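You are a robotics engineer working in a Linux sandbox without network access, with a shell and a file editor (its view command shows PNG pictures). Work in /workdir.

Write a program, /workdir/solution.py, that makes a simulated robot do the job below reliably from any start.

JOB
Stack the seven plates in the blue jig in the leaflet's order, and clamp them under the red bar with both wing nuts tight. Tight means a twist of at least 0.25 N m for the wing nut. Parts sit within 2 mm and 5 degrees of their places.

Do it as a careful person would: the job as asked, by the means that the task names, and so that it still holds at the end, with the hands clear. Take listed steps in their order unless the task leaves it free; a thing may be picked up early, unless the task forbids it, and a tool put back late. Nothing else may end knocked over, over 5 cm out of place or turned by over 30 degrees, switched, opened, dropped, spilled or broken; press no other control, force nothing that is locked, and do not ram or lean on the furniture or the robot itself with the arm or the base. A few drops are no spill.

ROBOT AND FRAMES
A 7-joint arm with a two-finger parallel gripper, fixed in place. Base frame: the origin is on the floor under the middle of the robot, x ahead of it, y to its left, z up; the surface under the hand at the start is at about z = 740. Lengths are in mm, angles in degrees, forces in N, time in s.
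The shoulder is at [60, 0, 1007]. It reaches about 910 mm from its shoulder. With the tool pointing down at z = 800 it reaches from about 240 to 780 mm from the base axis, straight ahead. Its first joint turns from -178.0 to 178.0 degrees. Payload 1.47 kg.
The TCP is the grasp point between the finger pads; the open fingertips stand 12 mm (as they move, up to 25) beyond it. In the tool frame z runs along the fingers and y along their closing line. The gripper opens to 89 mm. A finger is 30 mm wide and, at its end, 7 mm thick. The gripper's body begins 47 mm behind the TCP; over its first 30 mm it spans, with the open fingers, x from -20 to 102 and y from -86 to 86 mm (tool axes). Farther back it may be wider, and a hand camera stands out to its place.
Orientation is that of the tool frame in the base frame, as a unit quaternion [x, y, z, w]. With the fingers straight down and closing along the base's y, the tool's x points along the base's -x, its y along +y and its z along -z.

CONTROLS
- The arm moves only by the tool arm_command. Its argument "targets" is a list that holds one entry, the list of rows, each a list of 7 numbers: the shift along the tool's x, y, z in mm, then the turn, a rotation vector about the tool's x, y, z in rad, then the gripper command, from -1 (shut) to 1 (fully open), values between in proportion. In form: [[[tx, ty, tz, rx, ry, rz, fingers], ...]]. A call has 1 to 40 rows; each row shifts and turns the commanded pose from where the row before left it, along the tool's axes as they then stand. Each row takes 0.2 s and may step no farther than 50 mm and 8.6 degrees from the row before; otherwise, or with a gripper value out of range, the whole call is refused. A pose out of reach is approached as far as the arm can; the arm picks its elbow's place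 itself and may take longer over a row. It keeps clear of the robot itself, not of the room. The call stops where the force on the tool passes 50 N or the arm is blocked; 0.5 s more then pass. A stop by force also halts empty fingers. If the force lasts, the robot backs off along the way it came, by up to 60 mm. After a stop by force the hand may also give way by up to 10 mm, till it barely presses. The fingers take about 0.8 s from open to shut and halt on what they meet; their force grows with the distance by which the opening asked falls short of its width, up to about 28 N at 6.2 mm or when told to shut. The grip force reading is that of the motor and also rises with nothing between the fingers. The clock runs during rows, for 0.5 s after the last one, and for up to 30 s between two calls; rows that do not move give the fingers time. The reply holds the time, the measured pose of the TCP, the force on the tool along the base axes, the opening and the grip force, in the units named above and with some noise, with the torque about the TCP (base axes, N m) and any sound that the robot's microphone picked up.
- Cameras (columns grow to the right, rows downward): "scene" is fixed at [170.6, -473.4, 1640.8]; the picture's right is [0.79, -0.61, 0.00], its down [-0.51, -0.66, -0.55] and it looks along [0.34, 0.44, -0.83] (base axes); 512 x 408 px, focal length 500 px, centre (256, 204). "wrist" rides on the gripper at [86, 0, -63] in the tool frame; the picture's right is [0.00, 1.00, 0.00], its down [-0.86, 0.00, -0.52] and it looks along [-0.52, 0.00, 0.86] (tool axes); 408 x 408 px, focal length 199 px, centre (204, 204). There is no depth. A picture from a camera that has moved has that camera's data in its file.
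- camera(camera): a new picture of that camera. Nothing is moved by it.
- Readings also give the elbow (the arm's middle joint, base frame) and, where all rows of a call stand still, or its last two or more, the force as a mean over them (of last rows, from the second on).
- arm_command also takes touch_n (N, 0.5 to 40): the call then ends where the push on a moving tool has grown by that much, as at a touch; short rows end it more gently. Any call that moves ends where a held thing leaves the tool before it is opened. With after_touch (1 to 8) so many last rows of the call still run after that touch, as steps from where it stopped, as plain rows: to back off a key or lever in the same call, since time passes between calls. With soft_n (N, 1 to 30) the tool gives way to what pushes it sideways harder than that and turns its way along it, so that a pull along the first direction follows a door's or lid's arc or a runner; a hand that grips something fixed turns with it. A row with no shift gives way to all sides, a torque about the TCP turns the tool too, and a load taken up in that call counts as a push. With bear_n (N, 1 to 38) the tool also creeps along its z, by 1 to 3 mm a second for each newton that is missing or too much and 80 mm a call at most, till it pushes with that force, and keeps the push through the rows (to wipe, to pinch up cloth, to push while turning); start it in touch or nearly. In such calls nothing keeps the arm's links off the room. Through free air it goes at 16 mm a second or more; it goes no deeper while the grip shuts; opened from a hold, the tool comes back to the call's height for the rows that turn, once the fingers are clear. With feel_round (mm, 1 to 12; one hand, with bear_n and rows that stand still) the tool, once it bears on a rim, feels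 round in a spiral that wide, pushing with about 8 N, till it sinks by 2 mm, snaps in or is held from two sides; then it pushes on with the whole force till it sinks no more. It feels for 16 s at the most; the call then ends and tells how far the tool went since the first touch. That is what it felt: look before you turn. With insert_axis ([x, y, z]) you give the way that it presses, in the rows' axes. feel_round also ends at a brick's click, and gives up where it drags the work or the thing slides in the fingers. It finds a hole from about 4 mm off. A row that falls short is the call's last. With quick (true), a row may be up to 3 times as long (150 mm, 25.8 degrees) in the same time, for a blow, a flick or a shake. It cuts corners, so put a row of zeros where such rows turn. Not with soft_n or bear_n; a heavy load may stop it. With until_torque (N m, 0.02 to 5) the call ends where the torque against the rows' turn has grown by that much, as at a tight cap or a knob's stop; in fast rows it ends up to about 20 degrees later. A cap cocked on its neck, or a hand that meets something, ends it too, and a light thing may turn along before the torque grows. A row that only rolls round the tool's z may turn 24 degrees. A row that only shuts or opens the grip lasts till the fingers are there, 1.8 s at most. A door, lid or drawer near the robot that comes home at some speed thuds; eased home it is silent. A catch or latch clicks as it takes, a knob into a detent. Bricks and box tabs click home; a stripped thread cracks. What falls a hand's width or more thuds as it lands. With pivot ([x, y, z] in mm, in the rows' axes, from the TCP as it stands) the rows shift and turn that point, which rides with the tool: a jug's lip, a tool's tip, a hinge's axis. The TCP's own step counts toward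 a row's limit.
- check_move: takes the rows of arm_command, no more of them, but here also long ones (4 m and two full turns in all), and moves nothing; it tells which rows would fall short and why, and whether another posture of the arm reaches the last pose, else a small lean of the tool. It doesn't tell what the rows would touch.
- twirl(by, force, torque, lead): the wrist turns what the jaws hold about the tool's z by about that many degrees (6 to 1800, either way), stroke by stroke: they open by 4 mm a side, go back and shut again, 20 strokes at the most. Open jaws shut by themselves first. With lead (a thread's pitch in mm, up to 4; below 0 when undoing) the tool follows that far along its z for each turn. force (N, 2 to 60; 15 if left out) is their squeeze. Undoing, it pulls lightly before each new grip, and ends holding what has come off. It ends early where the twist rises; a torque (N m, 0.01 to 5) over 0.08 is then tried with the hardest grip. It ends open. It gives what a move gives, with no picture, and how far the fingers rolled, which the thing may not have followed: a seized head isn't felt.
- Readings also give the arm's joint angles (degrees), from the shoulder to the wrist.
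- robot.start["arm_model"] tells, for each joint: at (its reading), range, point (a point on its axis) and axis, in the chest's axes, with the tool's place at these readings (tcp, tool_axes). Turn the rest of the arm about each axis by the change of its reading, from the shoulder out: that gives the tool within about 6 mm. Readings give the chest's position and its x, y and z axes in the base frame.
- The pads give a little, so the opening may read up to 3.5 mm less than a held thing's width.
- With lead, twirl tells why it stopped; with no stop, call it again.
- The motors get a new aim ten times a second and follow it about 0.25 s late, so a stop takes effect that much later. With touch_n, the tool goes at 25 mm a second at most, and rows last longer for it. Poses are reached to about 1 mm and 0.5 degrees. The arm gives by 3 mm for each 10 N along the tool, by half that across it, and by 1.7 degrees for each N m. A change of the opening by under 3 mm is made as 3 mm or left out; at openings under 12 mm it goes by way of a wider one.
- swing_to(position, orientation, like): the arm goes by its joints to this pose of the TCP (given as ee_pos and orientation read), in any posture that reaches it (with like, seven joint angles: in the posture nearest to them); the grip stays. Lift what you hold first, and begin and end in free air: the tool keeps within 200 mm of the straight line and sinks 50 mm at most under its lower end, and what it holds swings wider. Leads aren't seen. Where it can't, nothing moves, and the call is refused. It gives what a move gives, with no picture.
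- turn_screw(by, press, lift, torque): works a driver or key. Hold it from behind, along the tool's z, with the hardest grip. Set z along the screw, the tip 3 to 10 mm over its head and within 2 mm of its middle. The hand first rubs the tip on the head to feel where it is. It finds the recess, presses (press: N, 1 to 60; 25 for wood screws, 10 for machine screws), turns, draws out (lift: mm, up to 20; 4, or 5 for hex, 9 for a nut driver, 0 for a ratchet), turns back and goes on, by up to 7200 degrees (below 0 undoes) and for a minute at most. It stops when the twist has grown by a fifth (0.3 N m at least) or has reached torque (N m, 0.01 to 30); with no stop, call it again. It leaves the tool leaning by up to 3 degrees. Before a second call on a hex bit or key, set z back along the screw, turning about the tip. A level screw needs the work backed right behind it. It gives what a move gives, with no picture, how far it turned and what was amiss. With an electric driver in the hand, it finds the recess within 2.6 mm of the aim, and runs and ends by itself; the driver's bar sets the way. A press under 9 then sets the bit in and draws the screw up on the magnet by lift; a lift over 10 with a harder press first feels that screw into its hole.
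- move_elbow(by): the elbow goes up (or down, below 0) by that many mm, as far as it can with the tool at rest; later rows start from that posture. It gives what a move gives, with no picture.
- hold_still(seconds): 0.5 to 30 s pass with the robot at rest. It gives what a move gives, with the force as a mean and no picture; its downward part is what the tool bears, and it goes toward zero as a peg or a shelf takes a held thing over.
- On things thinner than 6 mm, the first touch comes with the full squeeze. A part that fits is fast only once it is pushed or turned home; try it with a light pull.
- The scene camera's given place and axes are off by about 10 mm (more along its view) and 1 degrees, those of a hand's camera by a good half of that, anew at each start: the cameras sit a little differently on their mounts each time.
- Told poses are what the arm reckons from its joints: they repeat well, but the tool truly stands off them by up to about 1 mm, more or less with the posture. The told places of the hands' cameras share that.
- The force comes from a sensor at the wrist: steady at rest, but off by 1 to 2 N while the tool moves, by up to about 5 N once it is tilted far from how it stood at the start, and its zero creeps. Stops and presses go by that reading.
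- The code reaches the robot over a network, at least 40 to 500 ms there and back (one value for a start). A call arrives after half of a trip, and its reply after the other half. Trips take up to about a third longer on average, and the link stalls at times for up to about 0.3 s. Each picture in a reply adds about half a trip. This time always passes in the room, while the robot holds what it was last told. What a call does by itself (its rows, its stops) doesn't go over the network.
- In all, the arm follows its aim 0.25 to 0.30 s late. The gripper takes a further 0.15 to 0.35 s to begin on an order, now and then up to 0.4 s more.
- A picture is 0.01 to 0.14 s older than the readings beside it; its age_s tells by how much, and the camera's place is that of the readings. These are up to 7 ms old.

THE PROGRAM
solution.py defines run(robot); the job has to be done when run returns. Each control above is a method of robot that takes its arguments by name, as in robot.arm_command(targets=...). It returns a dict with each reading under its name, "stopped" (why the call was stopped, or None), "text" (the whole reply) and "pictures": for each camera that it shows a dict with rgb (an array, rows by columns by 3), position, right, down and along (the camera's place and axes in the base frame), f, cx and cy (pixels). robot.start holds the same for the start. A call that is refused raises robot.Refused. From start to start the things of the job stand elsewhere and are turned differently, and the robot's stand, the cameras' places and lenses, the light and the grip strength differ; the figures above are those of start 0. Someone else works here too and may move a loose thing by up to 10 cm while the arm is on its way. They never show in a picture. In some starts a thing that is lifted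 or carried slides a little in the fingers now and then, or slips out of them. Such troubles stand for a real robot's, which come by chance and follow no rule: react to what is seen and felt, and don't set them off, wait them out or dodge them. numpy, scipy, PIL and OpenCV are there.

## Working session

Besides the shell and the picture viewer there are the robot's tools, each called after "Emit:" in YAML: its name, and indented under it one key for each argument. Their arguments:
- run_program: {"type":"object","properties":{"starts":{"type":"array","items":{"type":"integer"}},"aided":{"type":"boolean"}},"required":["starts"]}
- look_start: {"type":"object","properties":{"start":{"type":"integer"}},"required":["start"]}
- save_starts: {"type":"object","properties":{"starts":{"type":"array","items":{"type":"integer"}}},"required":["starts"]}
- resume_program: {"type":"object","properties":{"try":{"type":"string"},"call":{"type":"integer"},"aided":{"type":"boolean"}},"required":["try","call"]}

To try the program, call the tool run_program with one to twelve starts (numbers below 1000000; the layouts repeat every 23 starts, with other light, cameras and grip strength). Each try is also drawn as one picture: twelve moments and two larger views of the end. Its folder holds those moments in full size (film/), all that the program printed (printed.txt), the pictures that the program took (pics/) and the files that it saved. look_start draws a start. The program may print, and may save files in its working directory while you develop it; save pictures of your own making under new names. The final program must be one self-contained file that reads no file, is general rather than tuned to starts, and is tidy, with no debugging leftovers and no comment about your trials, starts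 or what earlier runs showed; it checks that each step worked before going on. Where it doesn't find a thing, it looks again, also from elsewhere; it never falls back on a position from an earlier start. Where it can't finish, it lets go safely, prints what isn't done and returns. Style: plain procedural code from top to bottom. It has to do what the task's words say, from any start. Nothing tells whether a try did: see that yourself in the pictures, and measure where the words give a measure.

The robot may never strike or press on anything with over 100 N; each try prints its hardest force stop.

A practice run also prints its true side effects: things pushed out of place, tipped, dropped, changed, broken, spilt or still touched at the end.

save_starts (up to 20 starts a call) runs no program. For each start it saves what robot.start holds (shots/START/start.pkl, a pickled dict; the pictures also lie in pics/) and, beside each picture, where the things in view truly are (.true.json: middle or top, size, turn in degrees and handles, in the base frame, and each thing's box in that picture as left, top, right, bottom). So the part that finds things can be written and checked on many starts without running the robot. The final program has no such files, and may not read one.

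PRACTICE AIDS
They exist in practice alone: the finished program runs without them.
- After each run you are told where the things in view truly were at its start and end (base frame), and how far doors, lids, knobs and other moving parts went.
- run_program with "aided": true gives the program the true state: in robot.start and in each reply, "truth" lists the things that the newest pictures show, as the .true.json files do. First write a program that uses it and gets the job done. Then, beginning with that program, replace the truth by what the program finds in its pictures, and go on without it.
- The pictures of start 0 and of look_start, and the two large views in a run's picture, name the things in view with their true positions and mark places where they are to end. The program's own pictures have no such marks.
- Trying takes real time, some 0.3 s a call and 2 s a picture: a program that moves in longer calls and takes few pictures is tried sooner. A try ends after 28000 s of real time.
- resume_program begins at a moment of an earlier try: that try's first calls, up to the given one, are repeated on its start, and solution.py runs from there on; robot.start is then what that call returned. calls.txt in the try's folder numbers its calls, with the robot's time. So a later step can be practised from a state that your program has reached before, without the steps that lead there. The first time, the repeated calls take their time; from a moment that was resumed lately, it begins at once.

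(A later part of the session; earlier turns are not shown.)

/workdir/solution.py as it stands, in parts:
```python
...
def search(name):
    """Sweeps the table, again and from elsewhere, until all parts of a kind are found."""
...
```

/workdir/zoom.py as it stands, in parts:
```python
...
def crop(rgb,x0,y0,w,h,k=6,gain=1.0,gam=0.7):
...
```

```bash
cd /workdir && cat > sheet.py <<'E'
import re,glob,sys,os
from PIL import Image, ImageDraw
rows=[]
for s in (1001,1002,1003,1005,1009):
    d=f'runs/027_start{s}'
    calls=[l.split() for l in open(d+'/calls.txt')]
    seq=''.join({'camera':'C','hold_still':'h','swing_to':'S'}.get(c[3],'.') for c in calls)
    pics=sorted(glob.glob(d+'/pics/*_wrist.png'))[1:]
    cams=[i for i,c in enumerate(seq) if c=='C']
    assert len(pics)==len(cams),(len(pics),len(cams))
    holds=[m.start() for m in re.finditer(r'C\.+h',seq)][:8]
    rows.append([(s,pics[cams.index(h)]) for h in holds])
W=190
im=Image.new('RGB',(8*W,len(rows)*W))
for r,row in enumerate(rows):
    for c,(s,p) in enumerate(row):
        t=Image.open(p).crop((84,110,324,350)).resize((W,W)); ImageDraw.Draw(t).text((2,2),f'{s} #{c+1}',fill='yellow'); im.paste(t,(c*W,r*W))
im.save('order_sheet.png')
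# 1008 event
d='runs/027_start1008'
calls=[l.split() for l in open(d+'/calls.txt')]
seq=''.join({'camera':'C','hold_still':'h','swing_to':'S'}.get(c[3],'.') for c in calls)
pics=sorted(glob.glob(d+'/pics/*_wrist.png'))[1:]
cams=[i for i,c in enumerate(seq) if c=='C']
k=[i for i,c in enumerate(seq) if c=='S'][1]
j=[n for n,i in enumerate(cams) if i>k][0]
sel=[j,j+1,j+3,j+4,j+10,j+11,j+12,j+13]
im=Image.new('RGB',(4*380,2*380))
for n,q in enumerate(sel):
    t=Image.open(pics[q]).resize((380,380)); ImageDraw.Draw(t).text((2,2),f'call {cams[q]+1} {calls[cams[q]][1]} s',fill='yellow'); im.paste(t,(n%4*380,n//4*380))
im.save('ev1008.png')
print(''.join(' '.join(c)+'\n' for c in calls[k:k+18]))
E
python3 sheet.py
```

```text
262 427.0 s swing_to
263 431.2 s arm_command
264 431.3 s camera
265 432.4 s arm_command
266 433.4 s arm_command
267 434.4 s arm_command
268 435.3 s arm_command
269 437.7 s arm_command
270 439.7 s arm_command
271 441.1 s arm_command
272 442.7 s arm_command
273 445.3 s arm_command
274 448.5 s arm_command
275 448.5 s camera
276 450.0 s arm_command
277 453.4 s arm_command
278 453.4 s camera
279 455.9 s arm_command
```

View /workdir/order_sheet.png

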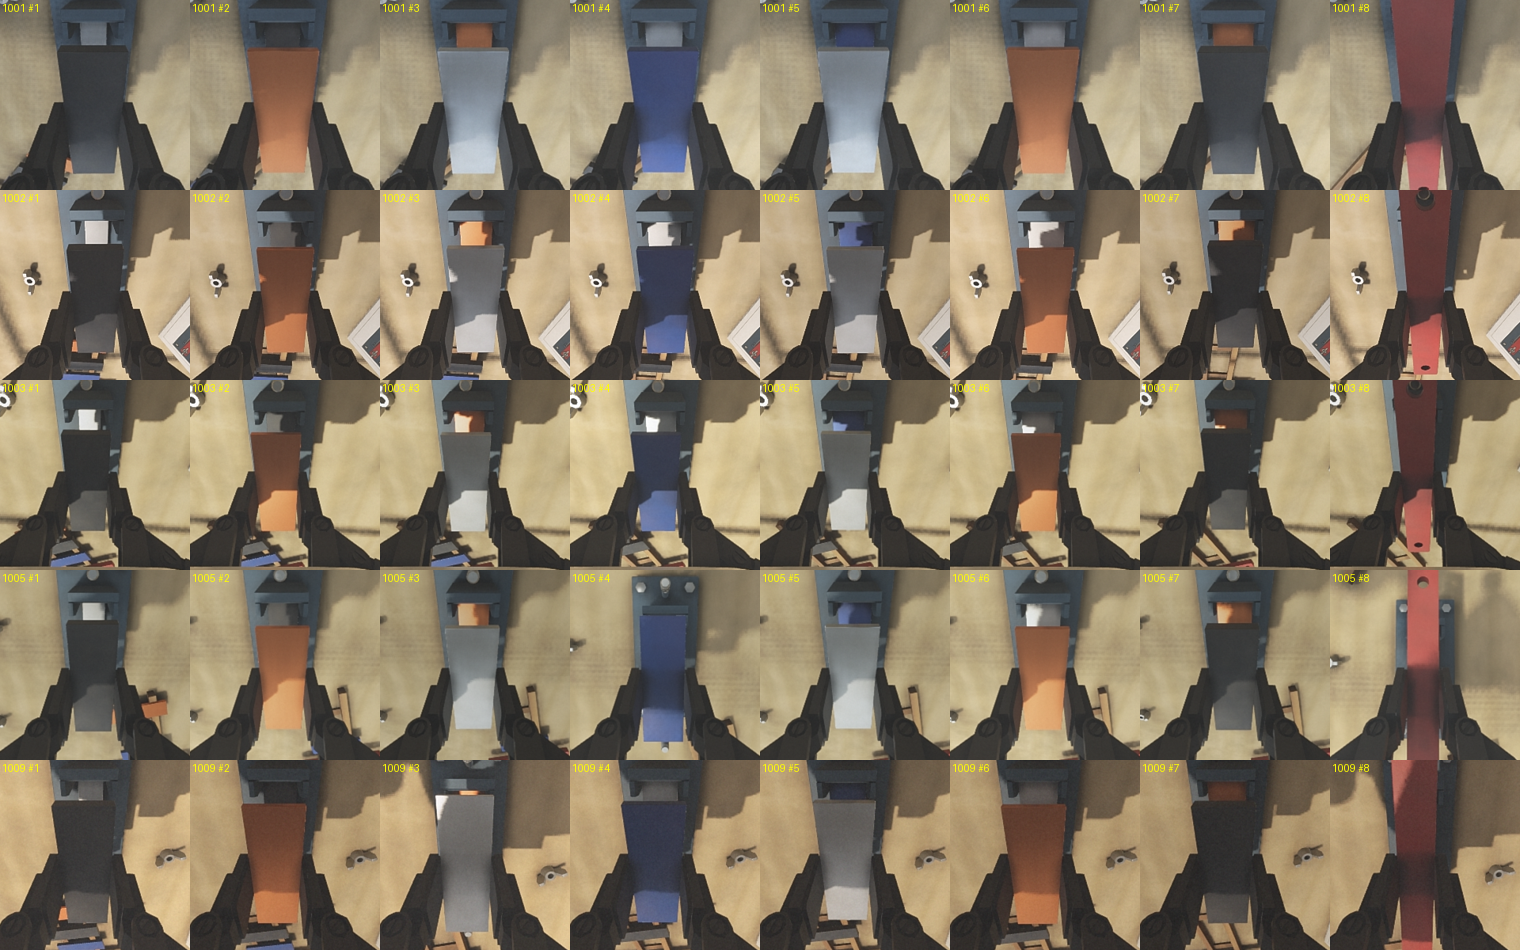

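View /workdir/ev1008.png

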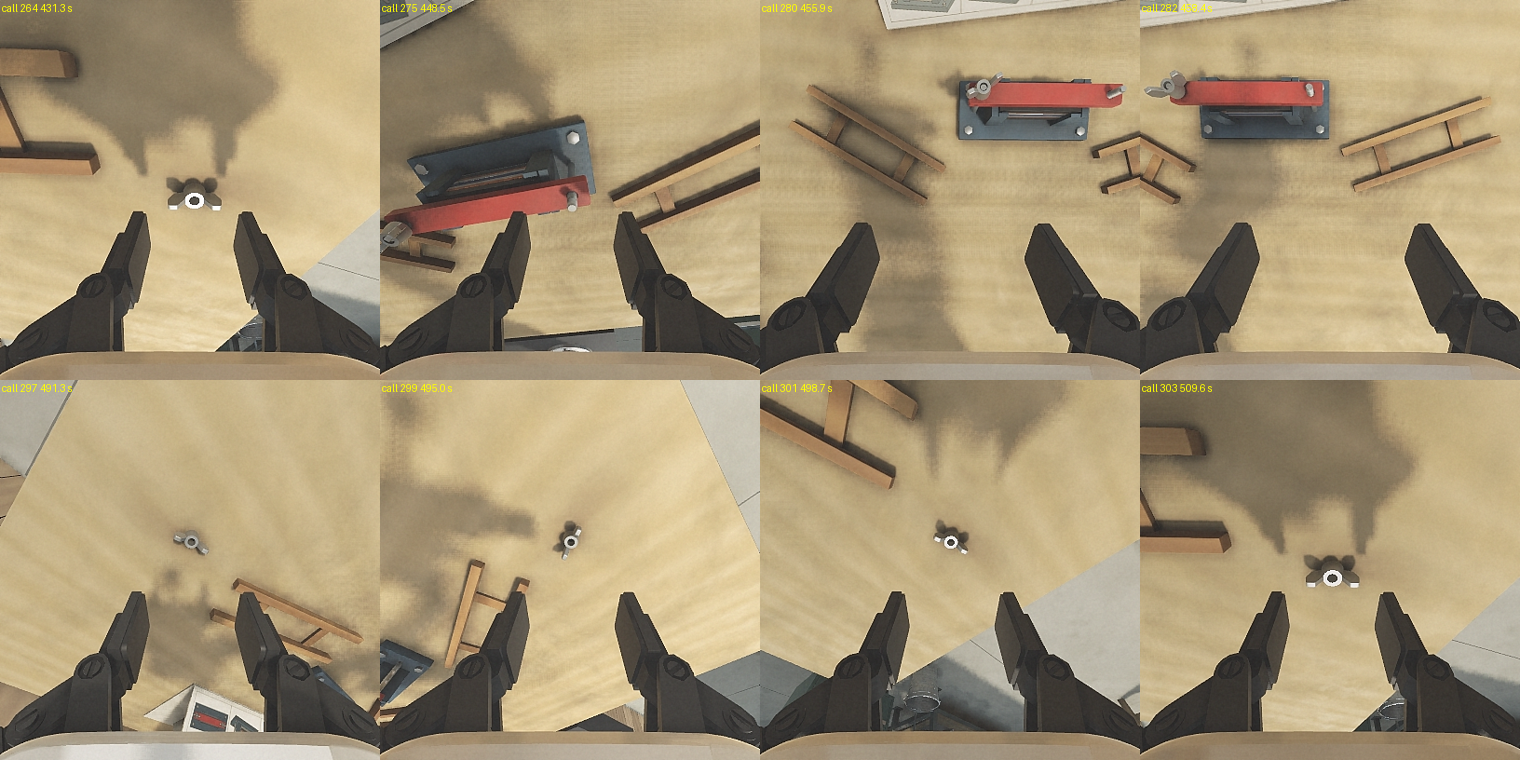

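```bash
cd /workdir && cat > sheet2.py <<'E'
import re,glob
from PIL import Image, ImageDraw
im=Image.new('RGB',(4*340,4*340))
for r,s in enumerate((1007,1010,1011,1012)):
    d=f'runs/027_start{s}'
    calls=[l.split() for l in open(d+'/calls.txt')]
    seq=''.join({'camera':'C','hold_still':'h','swing_to':'S'}.get(c[3],'.') for c in calls)
    pics=sorted(glob.glob(d+'/pics/*_wrist.png'))[1:]
    cams=[i for i,c in enumerate(seq) if c=='C']
    k=seq.index('C.C...C..C'); j=cams.index(k)
    m=re.search(r'S(\.C){4}\.(\.C)+',seq[k:]); e=cams.index(k+m.end()-1)
    for n,q in enumerate([j,j+1,e-1,e]):
        t=Image.open(pics[q]).resize((340,340)); ImageDraw.Draw(t).text((2,2),f'{s} call {cams[q]+1}',fill='red'); im.paste(t,(n*340,r*340))
im.save('moved.png')
E
python3 sheet2.py; cmp solution.py runs/027_start1012/solution.py && echo same
```

```text
same
```

View /workdir/moved.png

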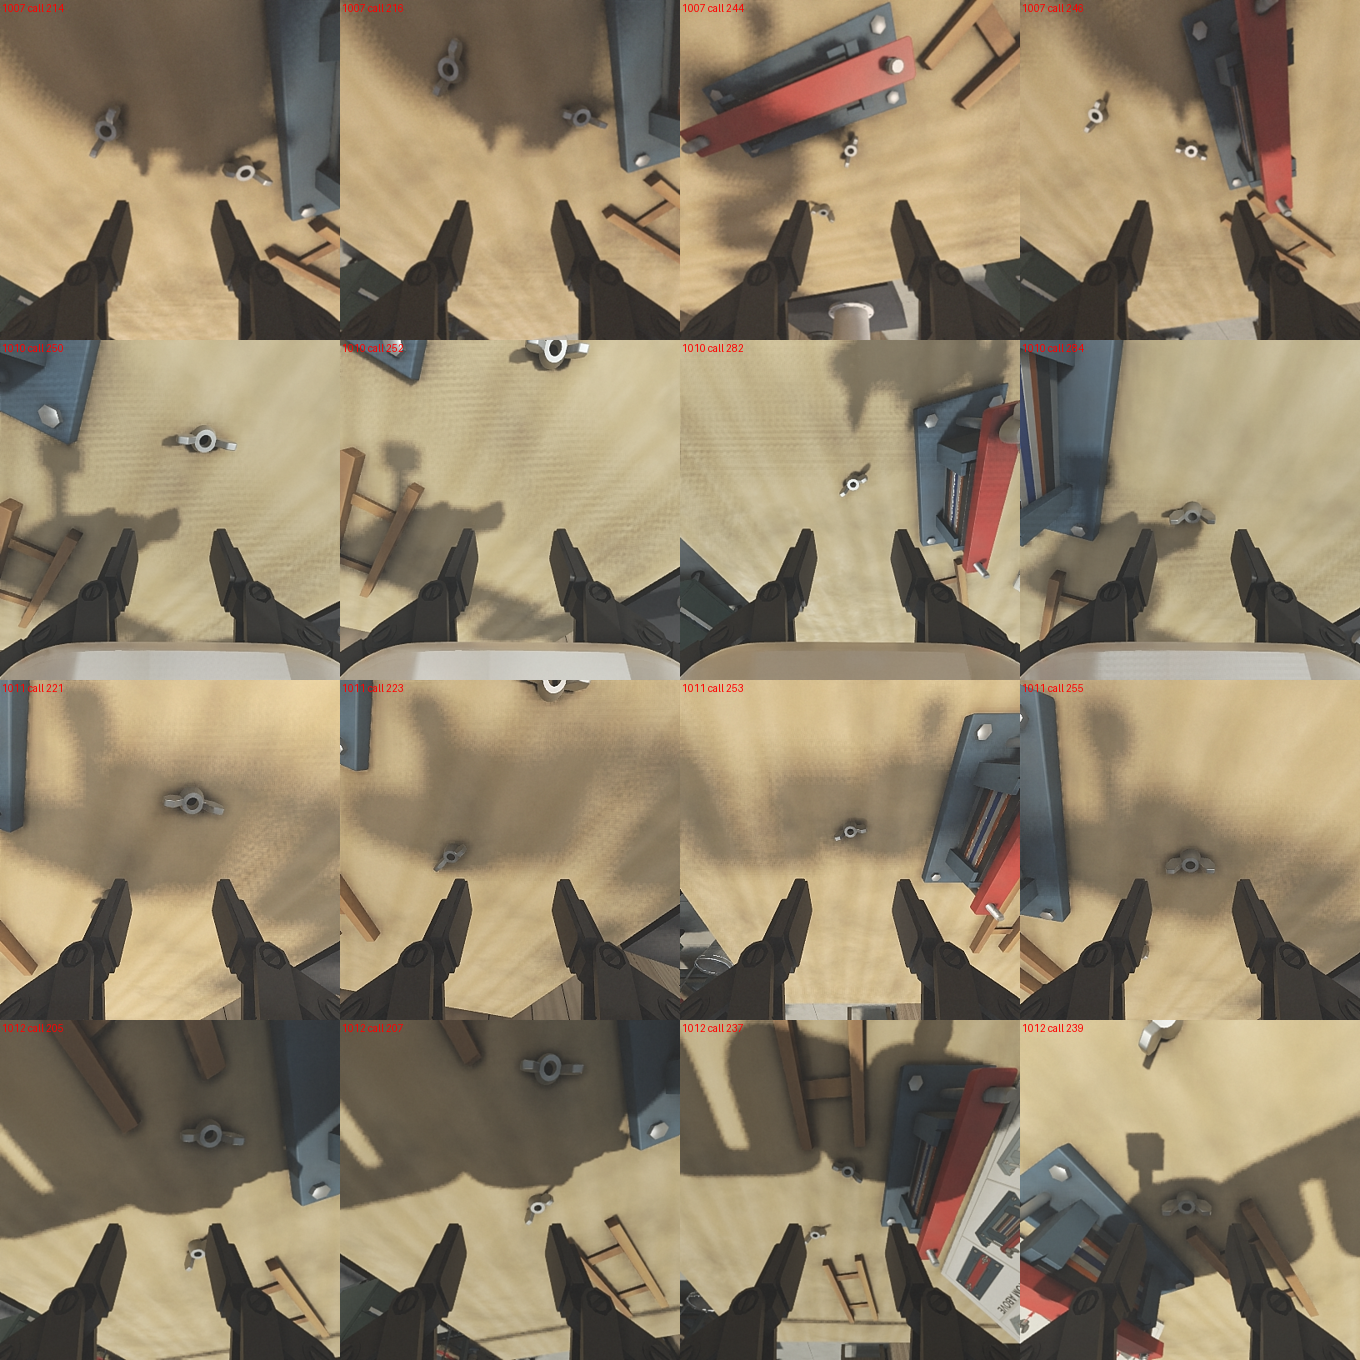

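Emit:
run_program:
  starts: [1013,1014,1015,1016,1017,1018,1019,1020,1021,1022,1023,1024]

```text
start 1013: the program ran to its end; ended at 818 s after 517 calls; force stops 0; side effects: none; picture: runs/028_start1013/film.png
truly, at the start (base frame, mm): thick black plate middle [701.0, 191.0, 758.0], turned -14.0 degrees; copper plate middle [677.0, -256.0, 756.0], turned 10.0 degrees; bright plate middle [730.0, 308.0, 756.0], turned -14.0 degrees; blued plate middle [699.0, -374.0, 757.0], turned 10.0 degrees; bright plate middle [687.0, 133.0, 756.0], turned -14.0 degrees; copper plate middle [715.0, 249.0, 756.0], turned -14.0 degrees; thick black plate middle [688.0, -315.0, 758.0], turned 10.0 degrees; clamp bar middle [709.0, -433.0, 759.0], turned 10.0 degrees; wing nut middle [761.0, -7.0, 750.0], turned -128.0 degrees; wing nut middle [574.0, 28.0, 750.0], turned 139.0 degrees
truly, at the end (base frame, mm): thick black plate middle [655.0, -40.0, 768.0], turned 90.0 degrees; copper plate middle [655.0, -40.0, 774.0], turned 90.0 degrees; bright plate middle [655.0, -40.0, 790.0], turned 90.0 degrees; blued plate middle [655.0, -40.0, 784.0], turned 90.0 degrees; bright plate middle [655.0, -40.0, 779.0], turned 90.0 degrees; copper plate middle [655.0, -40.0, 794.0], turned 90.0 degrees; thick black plate middle [655.0, -40.0, 800.0], turned 90.0 degrees; clamp bar middle [656.0, -40.0, 810.0], turned 90.0 degrees; wing nut middle [655.0, -116.0, 825.0], turned 28.0 degrees; wing nut middle [655.0, 36.0, 826.0], turned -145.0 degrees; plate rest middle [708.0, 220.0, 747.0], turned -104.0 degrees; leaflet middle [901.0, -61.0, 873.0], turned -91.0 degrees; plate rest middle [693.0, -345.0, 747.0], turned -80.0 degrees

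start 1014: the program ran to its end; ended at 904 s after 485 calls; force stops 0; side effects: none; picture: runs/028_start1014/film.png
truly, at the start (base frame, mm): thick black plate middle [657.0, 290.0, 758.0], turned 2.0 degrees; copper plate middle [634.0, -186.0, 756.0], turned -12.0 degrees; bright plate middle [653.0, 410.0, 756.0], turned 2.0 degrees; blued plate middle [609.0, -303.0, 757.0], turned -12.0 degrees; bright plate middle [659.0, 230.0, 756.0], turned 2.0 degrees; copper plate middle [655.0, 350.0, 756.0], turned 2.0 degrees; thick black plate middle [621.0, -245.0, 758.0], turned -12.0 degrees; clamp bar middle [596.0, -362.0, 759.0], turned -12.0 degrees; wing nut middle [557.0, 216.0, 750.0], turned 95.0 degrees; wing nut middle [523.0, -58.0, 750.0], turned -112.0 degrees
truly, at the end (base frame, mm): thick black plate middle [655.0, 11.0, 801.0], turned 90.0 degrees; copper plate middle [655.0, 11.0, 775.0], turned 90.0 degrees; bright plate middle [655.0, 10.0, 790.0], turned 90.0 degrees; blued plate middle [655.0, 11.0, 785.0], turned 90.0 degrees; bright plate middle [655.0, 11.0, 779.0], turned 90.0 degrees; copper plate middle [655.0, 11.0, 795.0], turned 90.0 degrees; thick black plate middle [655.0, 11.0, 768.0], turned 90.0 degrees; clamp bar middle [655.0, 10.0, 811.0], turned 90.0 degrees; wing nut middle [655.0, -66.0, 826.0], turned -28.0 degrees; wing nut middle [655.0, 86.0, 826.0], turned 175.0 degrees; leaflet middle [878.0, 112.0, 873.0], turned -83.0 degrees; plate rest middle [656.0, 320.0, 747.0], turned -88.0 degrees; plate rest middle [615.0, -274.0, 747.0], turned -102.0 degrees

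start 1015: the program ran to its end; ended at 757 s after 453 calls; force stops 0; side effects: none; picture: runs/028_start1015/film.png
truly, at the start (base frame, mm): thick black plate middle [751.0, 138.0, 758.0], turned -15.0 degrees; copper plate middle [630.0, -270.0, 756.0], turned 0.0 degrees; bright plate middle [781.0, 254.0, 756.0], turned -15.0 degrees; blued plate middle [631.0, -390.0, 757.0], turned 0.0 degrees; bright plate middle [735.0, 80.0, 756.0], turned -15.0 degrees; copper plate middle [766.0, 196.0, 756.0], turned -15.0 degrees; thick black plate middle [630.0, -330.0, 758.0], turned 0.0 degrees; clamp bar middle [631.0, -450.0, 759.0], turned 0.0 degrees; wing nut middle [532.0, -357.0, 750.0], turned 33.0 degrees; wing nut middle [498.0, -44.0, 750.0], turned -89.0 degrees
truly, at the end (base frame, mm): thick black plate middle [655.0, -90.0, 801.0], turned 90.0 degrees; bright plate middle [655.0, -90.0, 790.0], turned 90.0 degrees; blued plate middle [655.0, -90.0, 785.0], turned 90.0 degrees; bright plate middle [655.0, -90.0, 779.0], turned 90.0 degrees; copper plate middle [655.0, -90.0, 795.0], turned 90.0 degrees; thick black plate middle [655.0, -90.0, 768.0], turned 90.0 degrees; clamp bar middle [655.0, -90.0, 811.0], turned 90.0 degrees; wing nut middle [655.0, -166.0, 826.0], turned -17.0 degrees; wing nut middle [655.0, -14.0, 826.0], turned 172.0 degrees; plate rest middle [631.0, -360.0, 747.0], turned -90.0 degrees; leaflet middle [954.0, -122.0, 873.0], turned -88.0 degrees; plate rest middle [758.0, 167.0, 747.0], turned -105.0 degrees

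start 1016: the program ran to its end; ended at 834 s after 478 calls; force stops 0; side effects: none; picture: runs/028_start1016/film.png
truly, at the start (base frame, mm): thick black plate middle [604.0, 141.0, 758.0], turned 23.0 degrees; copper plate middle [463.0, -344.0, 756.0], turned 32.0 degrees; bright plate middle [557.0, 252.0, 756.0], turned 23.0 degrees; blued plate middle [526.0, -446.0, 757.0], turned 32.0 degrees; bright plate middle [627.0, 86.0, 756.0], turned 23.0 degrees; copper plate middle [580.0, 196.0, 756.0], turned 23.0 degrees; thick black plate middle [495.0, -395.0, 758.0], turned 32.0 degrees; clamp bar middle [558.0, -497.0, 759.0], turned 32.0 degrees; wing nut middle [444.0, -212.0, 750.0], turned 76.0 degrees; wing nut middle [756.0, -144.0, 750.0], turned -137.0 degrees; plate rest middle [592.0, 169.0, 747.0], turned -67.0 degrees
truly, at the end (base frame, mm): thick black plate middle [605.0, -139.0, 801.0], turned 90.0 degrees; copper plate middle [605.0, -140.0, 775.0], turned 90.0 degrees; bright plate middle [605.0, -140.0, 790.0], turned 90.0 degrees; blued plate middle [605.0, -140.0, 785.0], turned 90.0 degrees; bright plate middle [605.0, -140.0, 779.0], turned 90.0 degrees; copper plate middle [605.0, -140.0, 795.0], turned 90.0 degrees; thick black plate middle [605.0, -139.0, 768.0], turned 90.0 degrees; clamp bar middle [605.0, -140.0, 811.0], turned 90.0 degrees; wing nut middle [605.0, -216.0, 826.0], turned -36.0 degrees; wing nut middle [605.0, -64.0, 826.0], turned -3.0 degrees; plate rest middle [592.0, 169.0, 747.0], turned -67.0 degrees; leaflet middle [903.0, -214.0, 873.0], turned -88.0 degrees; plate rest middle [510.0, -421.0, 747.0], turned -58.0 degrees

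start 1017: the program ran to its end; ended at 831 s after 449 calls; force stops 0; side effects: none; picture: runs/028_start1017/film.png
truly, at the start (base frame, mm): thick black plate middle [534.0, 151.0, 758.0], turned -10.0 degrees; copper plate middle [627.0, -248.0, 756.0], turned -4.0 degrees; bright plate middle [555.0, 269.0, 756.0], turned -10.0 degrees; blued plate middle [620.0, -368.0, 757.0], turned -4.0 degrees; bright plate middle [523.0, 92.0, 756.0], turned -10.0 degrees; copper plate middle [544.0, 210.0, 756.0], turned -10.0 degrees; thick black plate middle [623.0, -308.0, 758.0], turned -4.0 degrees; clamp bar middle [616.0, -428.0, 759.0], turned -4.0 degrees; wing nut middle [721.0, -44.0, 750.0], turned 145.0 degrees; wing nut middle [643.0, 27.0, 750.0], turned -38.0 degrees; plate rest middle [622.0, -338.0, 747.0], turned -94.0 degrees
truly, at the end (base frame, mm): thick black plate middle [605.0, -89.0, 801.0], turned 90.0 degrees; copper plate middle [605.0, -90.0, 775.0], turned 90.0 degrees; bright plate middle [605.0, -90.0, 790.0], turned 90.0 degrees; blued plate middle [605.0, -90.0, 785.0], turned 90.0 degrees; bright plate middle [605.0, -90.0, 779.0], turned 90.0 degrees; copper plate middle [605.0, -90.0, 795.0], turned 90.0 degrees; thick black plate middle [605.0, -89.0, 768.0], turned 90.0 degrees; clamp bar middle [605.0, -90.0, 811.0], turned 90.0 degrees; wing nut middle [605.0, -166.0, 826.0], turned -23.0 degrees; wing nut middle [605.0, -14.0, 826.0], turned 164.0 degrees; plate rest middle [539.0, 181.0, 747.0], turned -100.0 degrees; leaflet middle [930.0, -18.0, 873.0], turned -88.0 degrees; plate rest middle [622.0, -338.0, 747.0], turned -94.0 degrees

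start 1018: the program ran to its end; ended at 756 s after 431 calls; force stops 0; side effects: none; picture: runs/028_start1018/film.png
truly, at the start (base frame, mm): thick black plate middle [669.0, 27.0, 758.0], turned -15.0 degrees; copper plate middle [703.0, -306.0, 756.0], turned -26.0 degrees; bright plate middle [699.0, 143.0, 756.0], turned -15.0 degrees; blued plate middle [651.0, -414.0, 757.0], turned -26.0 degrees; bright plate middle [654.0, -31.0, 756.0], turned -15.0 degrees; copper plate middle [684.0, 85.0, 756.0], turned -15.0 degrees; thick black plate middle [677.0, -360.0, 758.0], turned -26.0 degrees; clamp bar middle [624.0, -468.0, 759.0], turned -26.0 degrees; wing nut middle [477.0, 38.0, 750.0], turned 4.0 degrees; wing nut middle [430.0, -328.0, 750.0], turned 140.0 degrees; plate rest middle [676.0, 56.0, 747.0], turned -105.0 degrees; plate rest middle [664.0, -387.0, 747.0], turned -116.0 degrees
truly, at the end (base frame, mm): thick black plate middle [605.0, -190.0, 801.0], turned 90.0 degrees; copper plate middle [605.0, -190.0, 775.0], turned 90.0 degrees; bright plate middle [605.0, -190.0, 790.0], turned 90.0 degrees; blued plate middle [605.0, -190.0, 785.0], turned 90.0 degrees; bright plate middle [605.0, -190.0, 779.0], turned 90.0 degrees; copper plate middle [605.0, -190.0, 795.0], turned 90.0 degrees; thick black plate middle [605.0, -190.0, 768.0], turned 90.0 degrees; clamp bar middle [605.0, -189.0, 811.0], turned 90.0 degrees; wing nut middle [605.0, -266.0, 826.0], turned 144.0 degrees; wing nut middle [605.0, -114.0, 826.0], turned 168.0 degrees; plate rest middle [676.0, 56.0, 747.0], turned -105.0 degrees; leaflet middle [887.0, -291.0, 873.0], turned -86.0 degrees; plate rest middle [664.0, -387.0,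 747.0], turned -116.0 degrees

start 1019: the program ran to its end; ended at 732 s after 464 calls; force stops 0; side effects: none; picture: runs/028_start1019/film.png
truly, at the start (base frame, mm): thick black plate middle [683.0, 187.0, 758.0], turned -9.0 degrees; copper plate middle [721.0, -247.0, 756.0], turned -18.0 degrees; bright plate middle [702.0, 306.0, 756.0], turned -9.0 degrees; blued plate middle [683.0, -361.0, 757.0], turned -18.0 degrees; bright plate middle [674.0, 128.0, 756.0], turned -9.0 degrees; copper plate middle [693.0, 247.0, 756.0], turned -9.0 degrees; thick black plate middle [702.0, -304.0, 758.0], turned -18.0 degrees; clamp bar middle [664.0, -418.0, 759.0], turned -18.0 degrees; wing nut middle [546.0, 167.0, 750.0], turned -54.0 degrees; wing nut middle [518.0, 49.0, 750.0], turned -90.0 degrees; plate rest middle [692.0, -332.0, 747.0], turned -108.0 degrees
truly, at the end (base frame, mm): thick black plate middle [655.0, -90.0, 801.0], turned 90.0 degrees; bright plate middle [655.0, -90.0, 790.0], turned 90.0 degrees; blued plate middle [655.0, -90.0, 785.0], turned 90.0 degrees; thick black plate middle [655.0, -90.0, 768.0], turned 90.0 degrees; clamp bar middle [655.0, -90.0, 811.0], turned 90.0 degrees; wing nut middle [655.0, -166.0, 826.0], turned 161.0 degrees; wing nut middle [655.0, -14.0, 826.0], turned 175.0 degrees; plate rest middle [692.0, -332.0, 747.0], turned -108.0 degrees; leaflet middle [937.0, 19.0, 873.0], turned -77.0 degrees; plate rest middle [688.0, 217.0, 747.0], turned -99.0 degrees

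start 1020: the program ran to its end; ended at 799 s after 475 calls; force stops 0; side effects: none; picture: runs/028_start1020/film.png
truly, at the start (base frame, mm): thick black plate middle [653.0, 181.0, 758.0], turned -26.0 degrees; copper plate middle [710.0, -288.0, 756.0], turned -4.0 degrees; bright plate middle [705.0, 289.0, 756.0], turned -26.0 degrees; blued plate middle [703.0, -408.0, 757.0], turned -4.0 degrees; bright plate middle [626.0, 127.0, 756.0], turned -26.0 degrees; copper plate middle [679.0, 235.0, 756.0], turned -26.0 degrees; thick black plate middle [707.0, -348.0, 758.0], turned -4.0 degrees; clamp bar middle [699.0, -468.0, 759.0], turned -4.0 degrees; wing nut middle [744.0, 0.0, 750.0], turned 70.0 degrees; wing nut middle [742.0, -162.0, 750.0], turned 40.0 degrees; plate rest middle [666.0, 208.0, 747.0], turned -116.0 degrees
truly, at the end (base frame, mm): thick black plate middle [655.0, -89.0, 801.0], turned 90.0 degrees; bright plate middle [655.0, -90.0, 790.0], turned 90.0 degrees; blued plate middle [655.0, -90.0, 785.0], turned 90.0 degrees; bright plate middle [655.0, -89.0, 779.0], turned 90.0 degrees; copper plate middle [655.0, -90.0, 795.0], turned 90.0 degrees; thick black plate middle [655.0, -90.0, 768.0], turned 90.0 degrees; clamp bar middle [655.0, -89.0, 811.0], turned 90.0 degrees; wing nut middle [655.0, -166.0, 826.0], turned -45.0 degrees; wing nut middle [655.0, -14.0, 826.0], turned 77.0 degrees; leaflet middle [904.0, -82.0, 873.0], turned -95.0 degrees; plate rest middle [666.0, 208.0, 747.0], turned -116.0 degrees; plate rest middle [705.0, -378.0, 747.0], turned -94.0 degrees

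start 1021: the program ran to its end; ended at 834 s after 482 calls; force stops 0; side effects: none; picture: runs/028_start1021/film.png
truly, at the start (base frame, mm): thick black plate middle [717.0, 144.0, 758.0], turned 4.0 degrees; copper plate middle [650.0, -292.0, 756.0], turned 9.0 degrees; bright plate middle [710.0, 263.0, 756.0], turned 4.0 degrees; blued plate middle [668.0, -411.0, 757.0], turned 9.0 degrees; bright plate middle [721.0, 84.0, 756.0], turned 4.0 degrees; copper plate middle [714.0, 203.0, 756.0], turned 4.0 degrees; thick black plate middle [659.0, -352.0, 758.0], turned 9.0 degrees; clamp bar middle [677.0, -470.0, 759.0], turned 9.0 degrees; wing nut middle [605.0, 108.0, 750.0], turned 156.0 degrees; wing nut middle [604.0, -94.0, 750.0], turned -31.0 degrees
truly, at the end (base frame, mm): thick black plate middle [705.0, -90.0, 768.0], turned 90.0 degrees; copper plate middle [705.0, -90.0, 774.0], turned 90.0 degrees; bright plate middle [705.0, -90.0, 790.0], turned 90.0 degrees; blued plate middle [705.0, -90.0, 784.0], turned 90.0 degrees; bright plate middle [705.0, -90.0, 779.0], turned 90.0 degrees; copper plate middle [705.0, -90.0, 794.0], turned 90.0 degrees; thick black plate middle [705.0, -90.0, 800.0], turned 90.0 degrees; clamp bar middle [705.0, -90.0, 810.0], turned 90.0 degrees; wing nut middle [705.0, -166.0, 825.0], turned 110.0 degrees; wing nut middle [705.0, -14.0, 825.0], turned 16.0 degrees; leaflet middle [930.0, -60.0, 873.0], turned -83.0 degrees; plate rest middle [716.0, 173.0, 747.0], turned -86.0 degrees; plate rest middle [664.0, -381.0, 747.0], turned -81.0 degrees

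start 1022: the program ran to its end; ended at 833 s after 471 calls; force stops 0; side effects: none; picture: runs/028_start1022/film.png
truly, at the start (base frame, mm): thick black plate middle [579.0, 209.0, 758.0], turned 2.0 degrees; copper plate middle [554.0, -184.0, 756.0], turned 19.0 degrees; bright plate middle [573.0, 329.0, 756.0], turned 2.0 degrees; blued plate middle [593.0, -297.0, 757.0], turned 19.0 degrees; bright plate middle [581.0, 149.0, 756.0], turned 2.0 degrees; copper plate middle [576.0, 269.0, 756.0], turned 2.0 degrees; thick black plate middle [574.0, -241.0, 758.0], turned 19.0 degrees; clamp bar middle [613.0, -354.0, 759.0], turned 19.0 degrees; wing nut middle [542.0, -41.0, 750.0], turned 72.0 degrees; wing nut middle [471.0, -429.0, 750.0], turned 105.0 degrees; plate rest middle [577.0, 239.0, 747.0], turned -88.0 degrees
truly, at the end (base frame, mm): thick black plate middle [655.0, -39.0, 801.0], turned 90.0 degrees; copper plate middle [655.0, -40.0, 775.0], turned 90.0 degrees; bright plate middle [655.0, -40.0, 790.0], turned 90.0 degrees; blued plate middle [655.0, -40.0, 785.0], turned 90.0 degrees; bright plate middle [655.0, -40.0, 779.0], turned 90.0 degrees; copper plate middle [655.0, -40.0, 795.0], turned 90.0 degrees; thick black plate middle [655.0, -39.0, 768.0], turned 90.0 degrees; clamp bar middle [656.0, -40.0, 811.0], turned 90.0 degrees; wing nut middle [655.0, 36.0, 826.0], turned 5.0 degrees; wing nut middle [655.0, -116.0, 826.0], turned -16.0 degrees; leaflet middle [865.0, -111.0, 873.0], turned -86.0 degrees; plate rest middle [577.0, 239.0, 747.0], turned -88.0 degrees; plate rest middle [584.0, -269.0, 747.0], turned -71.0 degrees

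start 1023: the program ran to its end; ended at 779 s after 496 calls; force stops 0; side effects: none; picture: runs/028_start1023/film.png
truly, at the start (base frame, mm): thick black plate middle [718.0, 228.0, 758.0], turned 33.0 degrees; copper plate middle [714.0, -155.0, 756.0], turned 16.0 degrees; bright plate middle [653.0, 328.0, 756.0], turned 33.0 degrees; blued plate middle [747.0, -270.0, 757.0], turned 16.0 degrees; bright plate middle [751.0, 177.0, 756.0], turned 33.0 degrees; copper plate middle [686.0, 278.0, 756.0], turned 33.0 degrees; thick black plate middle [731.0, -212.0, 758.0], turned 16.0 degrees; clamp bar middle [764.0, -327.0, 759.0], turned 16.0 degrees; wing nut middle [376.0, 48.0, 750.0], turned -45.0 degrees; wing nut middle [492.0, 33.0, 750.0], turned 85.0 degrees
truly, at the end (base frame, mm): thick black plate middle [655.0, 11.0, 768.0], turned 90.0 degrees; bright plate middle [655.0, 10.0, 790.0], turned 90.0 degrees; blued plate middle [655.0, 11.0, 784.0], turned 90.0 degrees; bright plate middle [655.0, 11.0, 779.0], turned 90.0 degrees; copper plate middle [655.0, 10.0, 794.0], turned 90.0 degrees; thick black plate middle [655.0, 11.0, 800.0], turned 90.0 degrees; clamp bar middle [655.0, 11.0, 810.0], turned 90.0 degrees; wing nut middle [655.0, -66.0, 825.0], turned -64.0 degrees; wing nut middle [655.0, 86.0, 825.0], turned -157.0 degrees; plate rest middle [739.0, -241.0, 747.0], turned -74.0 degrees; leaflet middle [939.0, 52.0, 873.0], turned -84.0 degrees; plate rest middle [702.0, 253.0, 747.0], turned -57.0 degrees

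start 1024: the program ran to its end; ended at 807 s after 506 calls; force stops 0; side effects: none; picture: runs/028_start1024/film.png
truly, at the start (base frame, mm): thick black plate middle [608.0, 138.0, 758.0], turned -2.0 degrees; copper plate middle [537.0, -289.0, 756.0], turned -36.0 degrees; bright plate middle [612.0, 257.0, 756.0], turned -2.0 degrees; blued plate middle [466.0, -386.0, 757.0], turned -36.0 degrees; bright plate middle [605.0, 78.0, 756.0], turned -2.0 degrees; copper plate middle [610.0, 197.0, 756.0], turned -2.0 degrees; thick black plate middle [502.0, -337.0, 758.0], turned -36.0 degrees; clamp bar middle [431.0, -434.0, 759.0], turned -36.0 degrees; wing nut middle [517.0, -25.0, 750.0], turned 174.0 degrees; wing nut middle [702.0, 70.0, 750.0], turned -45.0 degrees; plate rest middle [484.0, -362.0, 747.0], turned -126.0 degrees
truly, at the end (base frame, mm): thick black plate middle [605.0, -90.0, 800.0], turned 90.0 degrees; clamp bar middle [605.0, -90.0, 810.0], turned 90.0 degrees; wing nut middle [605.0, -14.0, 825.0], turned 123.0 degrees; wing nut middle [605.0, -166.0, 825.0], turned -14.0 degrees; plate rest middle [609.0, 167.0, 747.0], turned -92.0 degrees; leaflet middle [870.0, -17.0, 873.0], turned -92.0 degrees; plate rest middle [484.0, -362.0, 747.0], turned -126.0 degrees
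```

```bash
cd /workdir && for s in $(seq 1013 1024); do echo "$s printed $(wc -c < runs/028_start$s/printed.txt): $(awk '{printf "%s", ($4=="camera")?"C":($4=="hold_still")?"h":($4=="swing_to")?"S":"."}' runs/028_start$s/calls.txt)"; done
sed -e 's/(1001,1002,1003,1005,1009)/(1015,1019,1020,1023,1024)/; s/027_start{s}/028_start{s}/; /^# 1008 event/,$d' sheet.py > sheet3.py && python3 sheet3.py
```

```text
1013 printed 0: .S.C.C.C.C.C.C.C.C.C.C.C.C.C.C.C.C.C.C..C......C.....h.........C.........C..h.........C.........C....h.........C..........C..h.........C......C..h.........C..........C..h.........C.......C..h.........C..........C..h.........C...............C..........C.....C...C...........C......C.....C..C.C.....C......C.....C.....C.....C.......C.....C......C.....C.....C.....C......C.....C......C.......C......C........C......C.......C......C.....C......C...h.....................C.....h......................C...h....C....h....C..
1014 printed 0: .S.C.C.C.C.C.C.C.C.C.C.C.C.C.C.C.C.C.C..C......C..h.........C......C..h.........C.........C...h.........C......C..h.........C.......C......h.........C.........C......h.........C.......C..h.........C.......C.....h.........C.C...C..C.C.C.C.S.C.C.C.C..C.C.C.C..........C.......C...C.......C.....C..C.C......C.....C.....C.....C.....C.......C......C.......C.....C......C.....C.....C......C......C......C........C......C.......C.....C......C...h.........C....h....C....h.......C....h.....C..
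1015 printed 0: .S.C.C.C.C.C.C.C.C.C.C.C.C.C.C.C.C.C.C..C..........C..h.........C........C..h.........C......C..h.........C......C...h.........C.......C..h.........C..........C......h.........C......C...h.........C......C....h.........C......C.........C...C......C.....C..C.C.....C.......C.......C.....C.....C......C......C.....C......C.......C.......C.....C......C.......C......C.......C.......C......C.......C.......C...h.........C......h....C...h.....C.....h.....C..
1016 printed 0: .S.C.C.C.C.C.C.C.C.C.C.C.C.C.C.C.C.C.C..C..........C..h.........C......C......h.........C.......C..h.........C.........C..h.........C......C..h.........C.........C..h.........C......C..h.........C..........C..h.........C.C...C..C.C.C.C.S.C.C.C.C..C.C.C.C......C.....C...C..........C.....C..C.C.....C.....C.....C......C.....C.....C......C.....C.....C.....C.....C.....C......C......C......C......C.......C.......C......C......C...h.........C......h.....C...h......C.....h......C..
1017 printed 0: .S.C.C.C.C.C.C.C.C.C.C.C.C.C.C.C.C.C.C..C......C....h.........C......C..h.........C..........C......h.........C.......C.....h.........C........C...h.........C......C..h.........C......C....h.........C..........C..h.........C......C........C...C......C.......C..C.C......C.....C.....C.....C......C.....C.....C......C.....C.....C......C......C.....C......C........C.......C......C......C.....C......C...h...........C......h....C...h.....C....h.....C..
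1018 printed 0: .S.C.C.C.C.C.C.C.C.C.C.C.C.C.C.C.C.C.C..C......C..h.........C.......C....h.........C.......C..h.........C.......C..h.........C......C..h.........C......C..h.........C......C...h.........C......C..h.........C......C.....C...C.........C.....C..C.C.....C......C.....C.....C.....C.....C.......C.......C.....C.....C......C......C.......C......C......C.......C......C......C......C......C...h.........C....h....C...h......C....h......C..
1019 printed 0: .S.C.C.C.C.C.C.C.C.C.C.C.C.C.C.C.C.C.C..C.......C......h.........C..........C..h.........C......C...h.........C.........C.....h.........C......C.....h.........C......C..h.........C..........C.....h.........C........C......h.........C..........C.....C...C........C......C..C.C......C.....C.....C.....C.....C......C.....C.....C......C.....C.....C......C........C.....C......C.......C......C......C.......C.......C....h.........C.....h.....C...h......C......h.....C..
1020 printed 0: .S.C.C.C.C.C.C.C.C.C.C.C.C.C.C.C.C.C.C..C.......C....h.........C........C...h.........C.........C...h.........C.........C.....h.........C........C....h.........C.......C...h.........C..........C....h.........C..........C..h.........C.......C.....C...C...........C......C......C..C.C......C.......C.......C.....C.....C.....C.......C.....C.....C......C.......C.....C.....C......C.......C.....C.....C.......C.....C......C......C...h.............C....h....C...h....C....h.....C..
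1021 printed 0: .S.C.C.C.C.C.C.C.C.C.C.C.C.C.C.C.C.C.C..C......C....h.........C.......C......h.........C.........C..h.........C.......C..h.........C........C......h.........C.......C..h.........C......C...h.........C.........C..h.........C.......C.....C...C......C.....C..C.C.......C......C.....C.....C......C.....C......C.......C.....C......C.....C.....C.....C......C......C......C......C.....C......C.....C.......C.....h...................C......h..........................C....h....C....h....C..
1022 printed 0: .S.C.C.C.C.C.C.C.C.C.C.C.C.C.C.C.C.C.C..C..........C....h.........C..........C.....h.........C........C..h.........C......C..h.h.C..h.........C......C..h.........C........C...h.........C......C.....h.........C.......C..h.........C...........C..........C.....C...C........C.....C..C.C.......C......C.....C.......C.....C.......C.....C.......C......C......C.....C......C.....C.....C......C......C.....C........C.......C......C...h...........C....h...C...h......C....h....C..
1023 printed 0: .S.C.C.C.C.C.C.C.C.C.C.C.C.C.C.C.C.C.C..C.......C..h.........C.........C..h.........C..........C..h.........C......C..h.........C.......C...h.........C......C.....h.........C.........C....h.........C......C..h.........C.......C........C...C.........C........C..S.C.C.....C.....C.....C......C.....C.......C.....C.....C.....C.....C.....C.......C......C......C......C.......C......C.......C......C.....C.....C......C....h................................C......h................C...h....C....h....C..
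1024 printed 0: .S.C.C.C.C.C.C.C.C.C.C.C.C.C.C.C.C.C.C..C......C......h.........C........C.....h.........C.......C..h.........C......C..h.........C........C..h.........C..........C...h.........C......C..h.........C..........C..h.........C...............C........C......C...C.........C.....C..C.C......C.....C.....C.....C.....C.....C......C......C.....C.......C.....C.....C......C......C.....C........C.....C......C......C......C......C....h...............................C....h......................C...h....C.....h....C..
```

View /workdir/order_sheet.png

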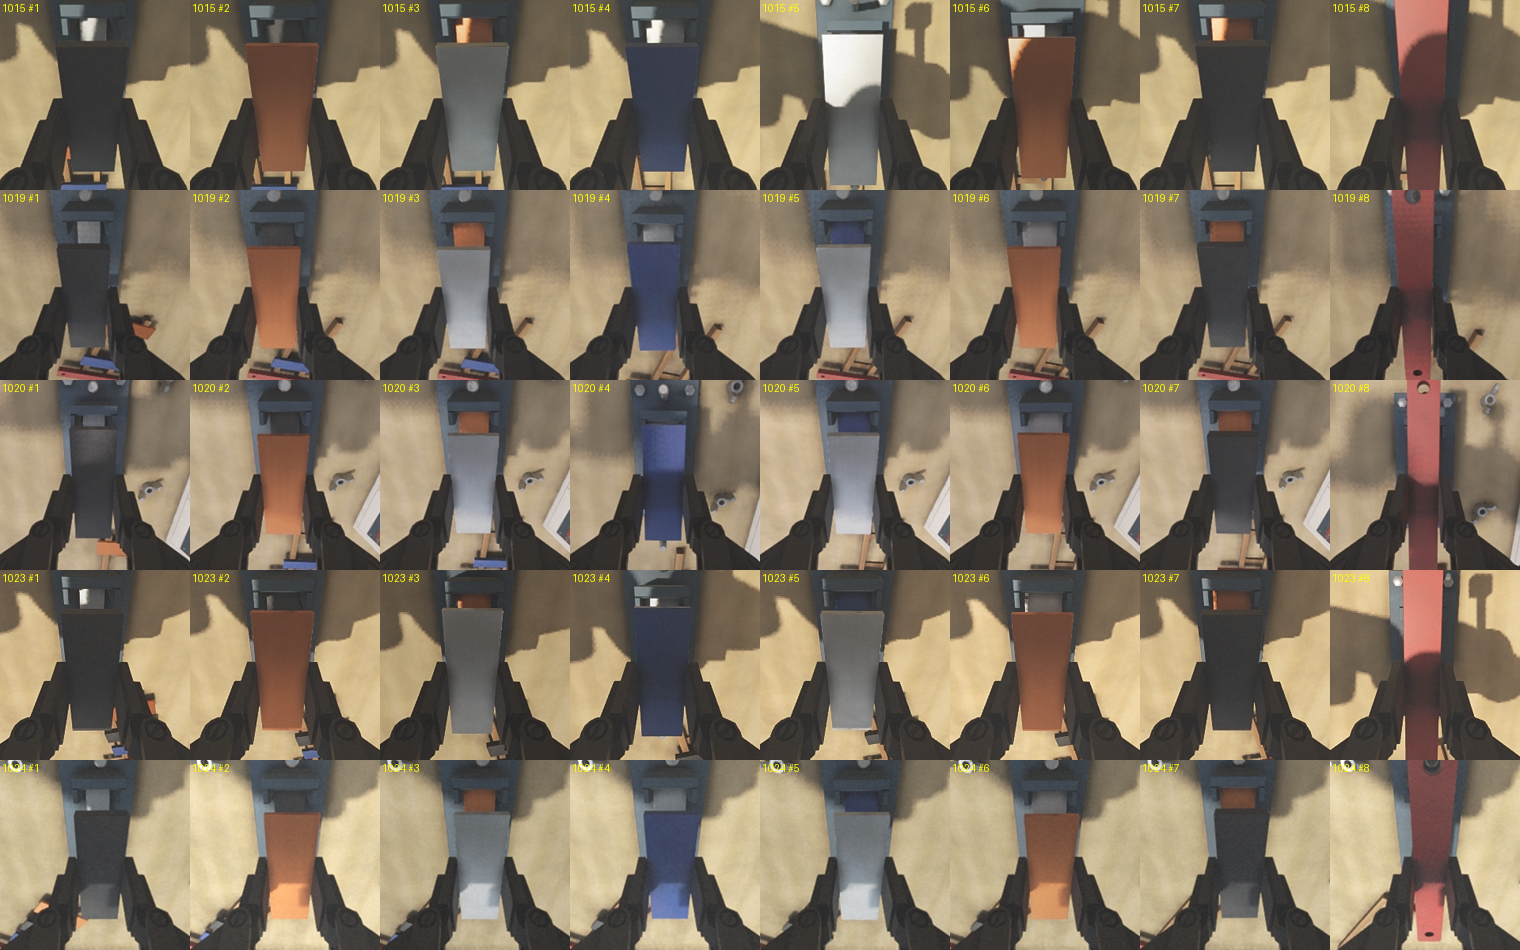

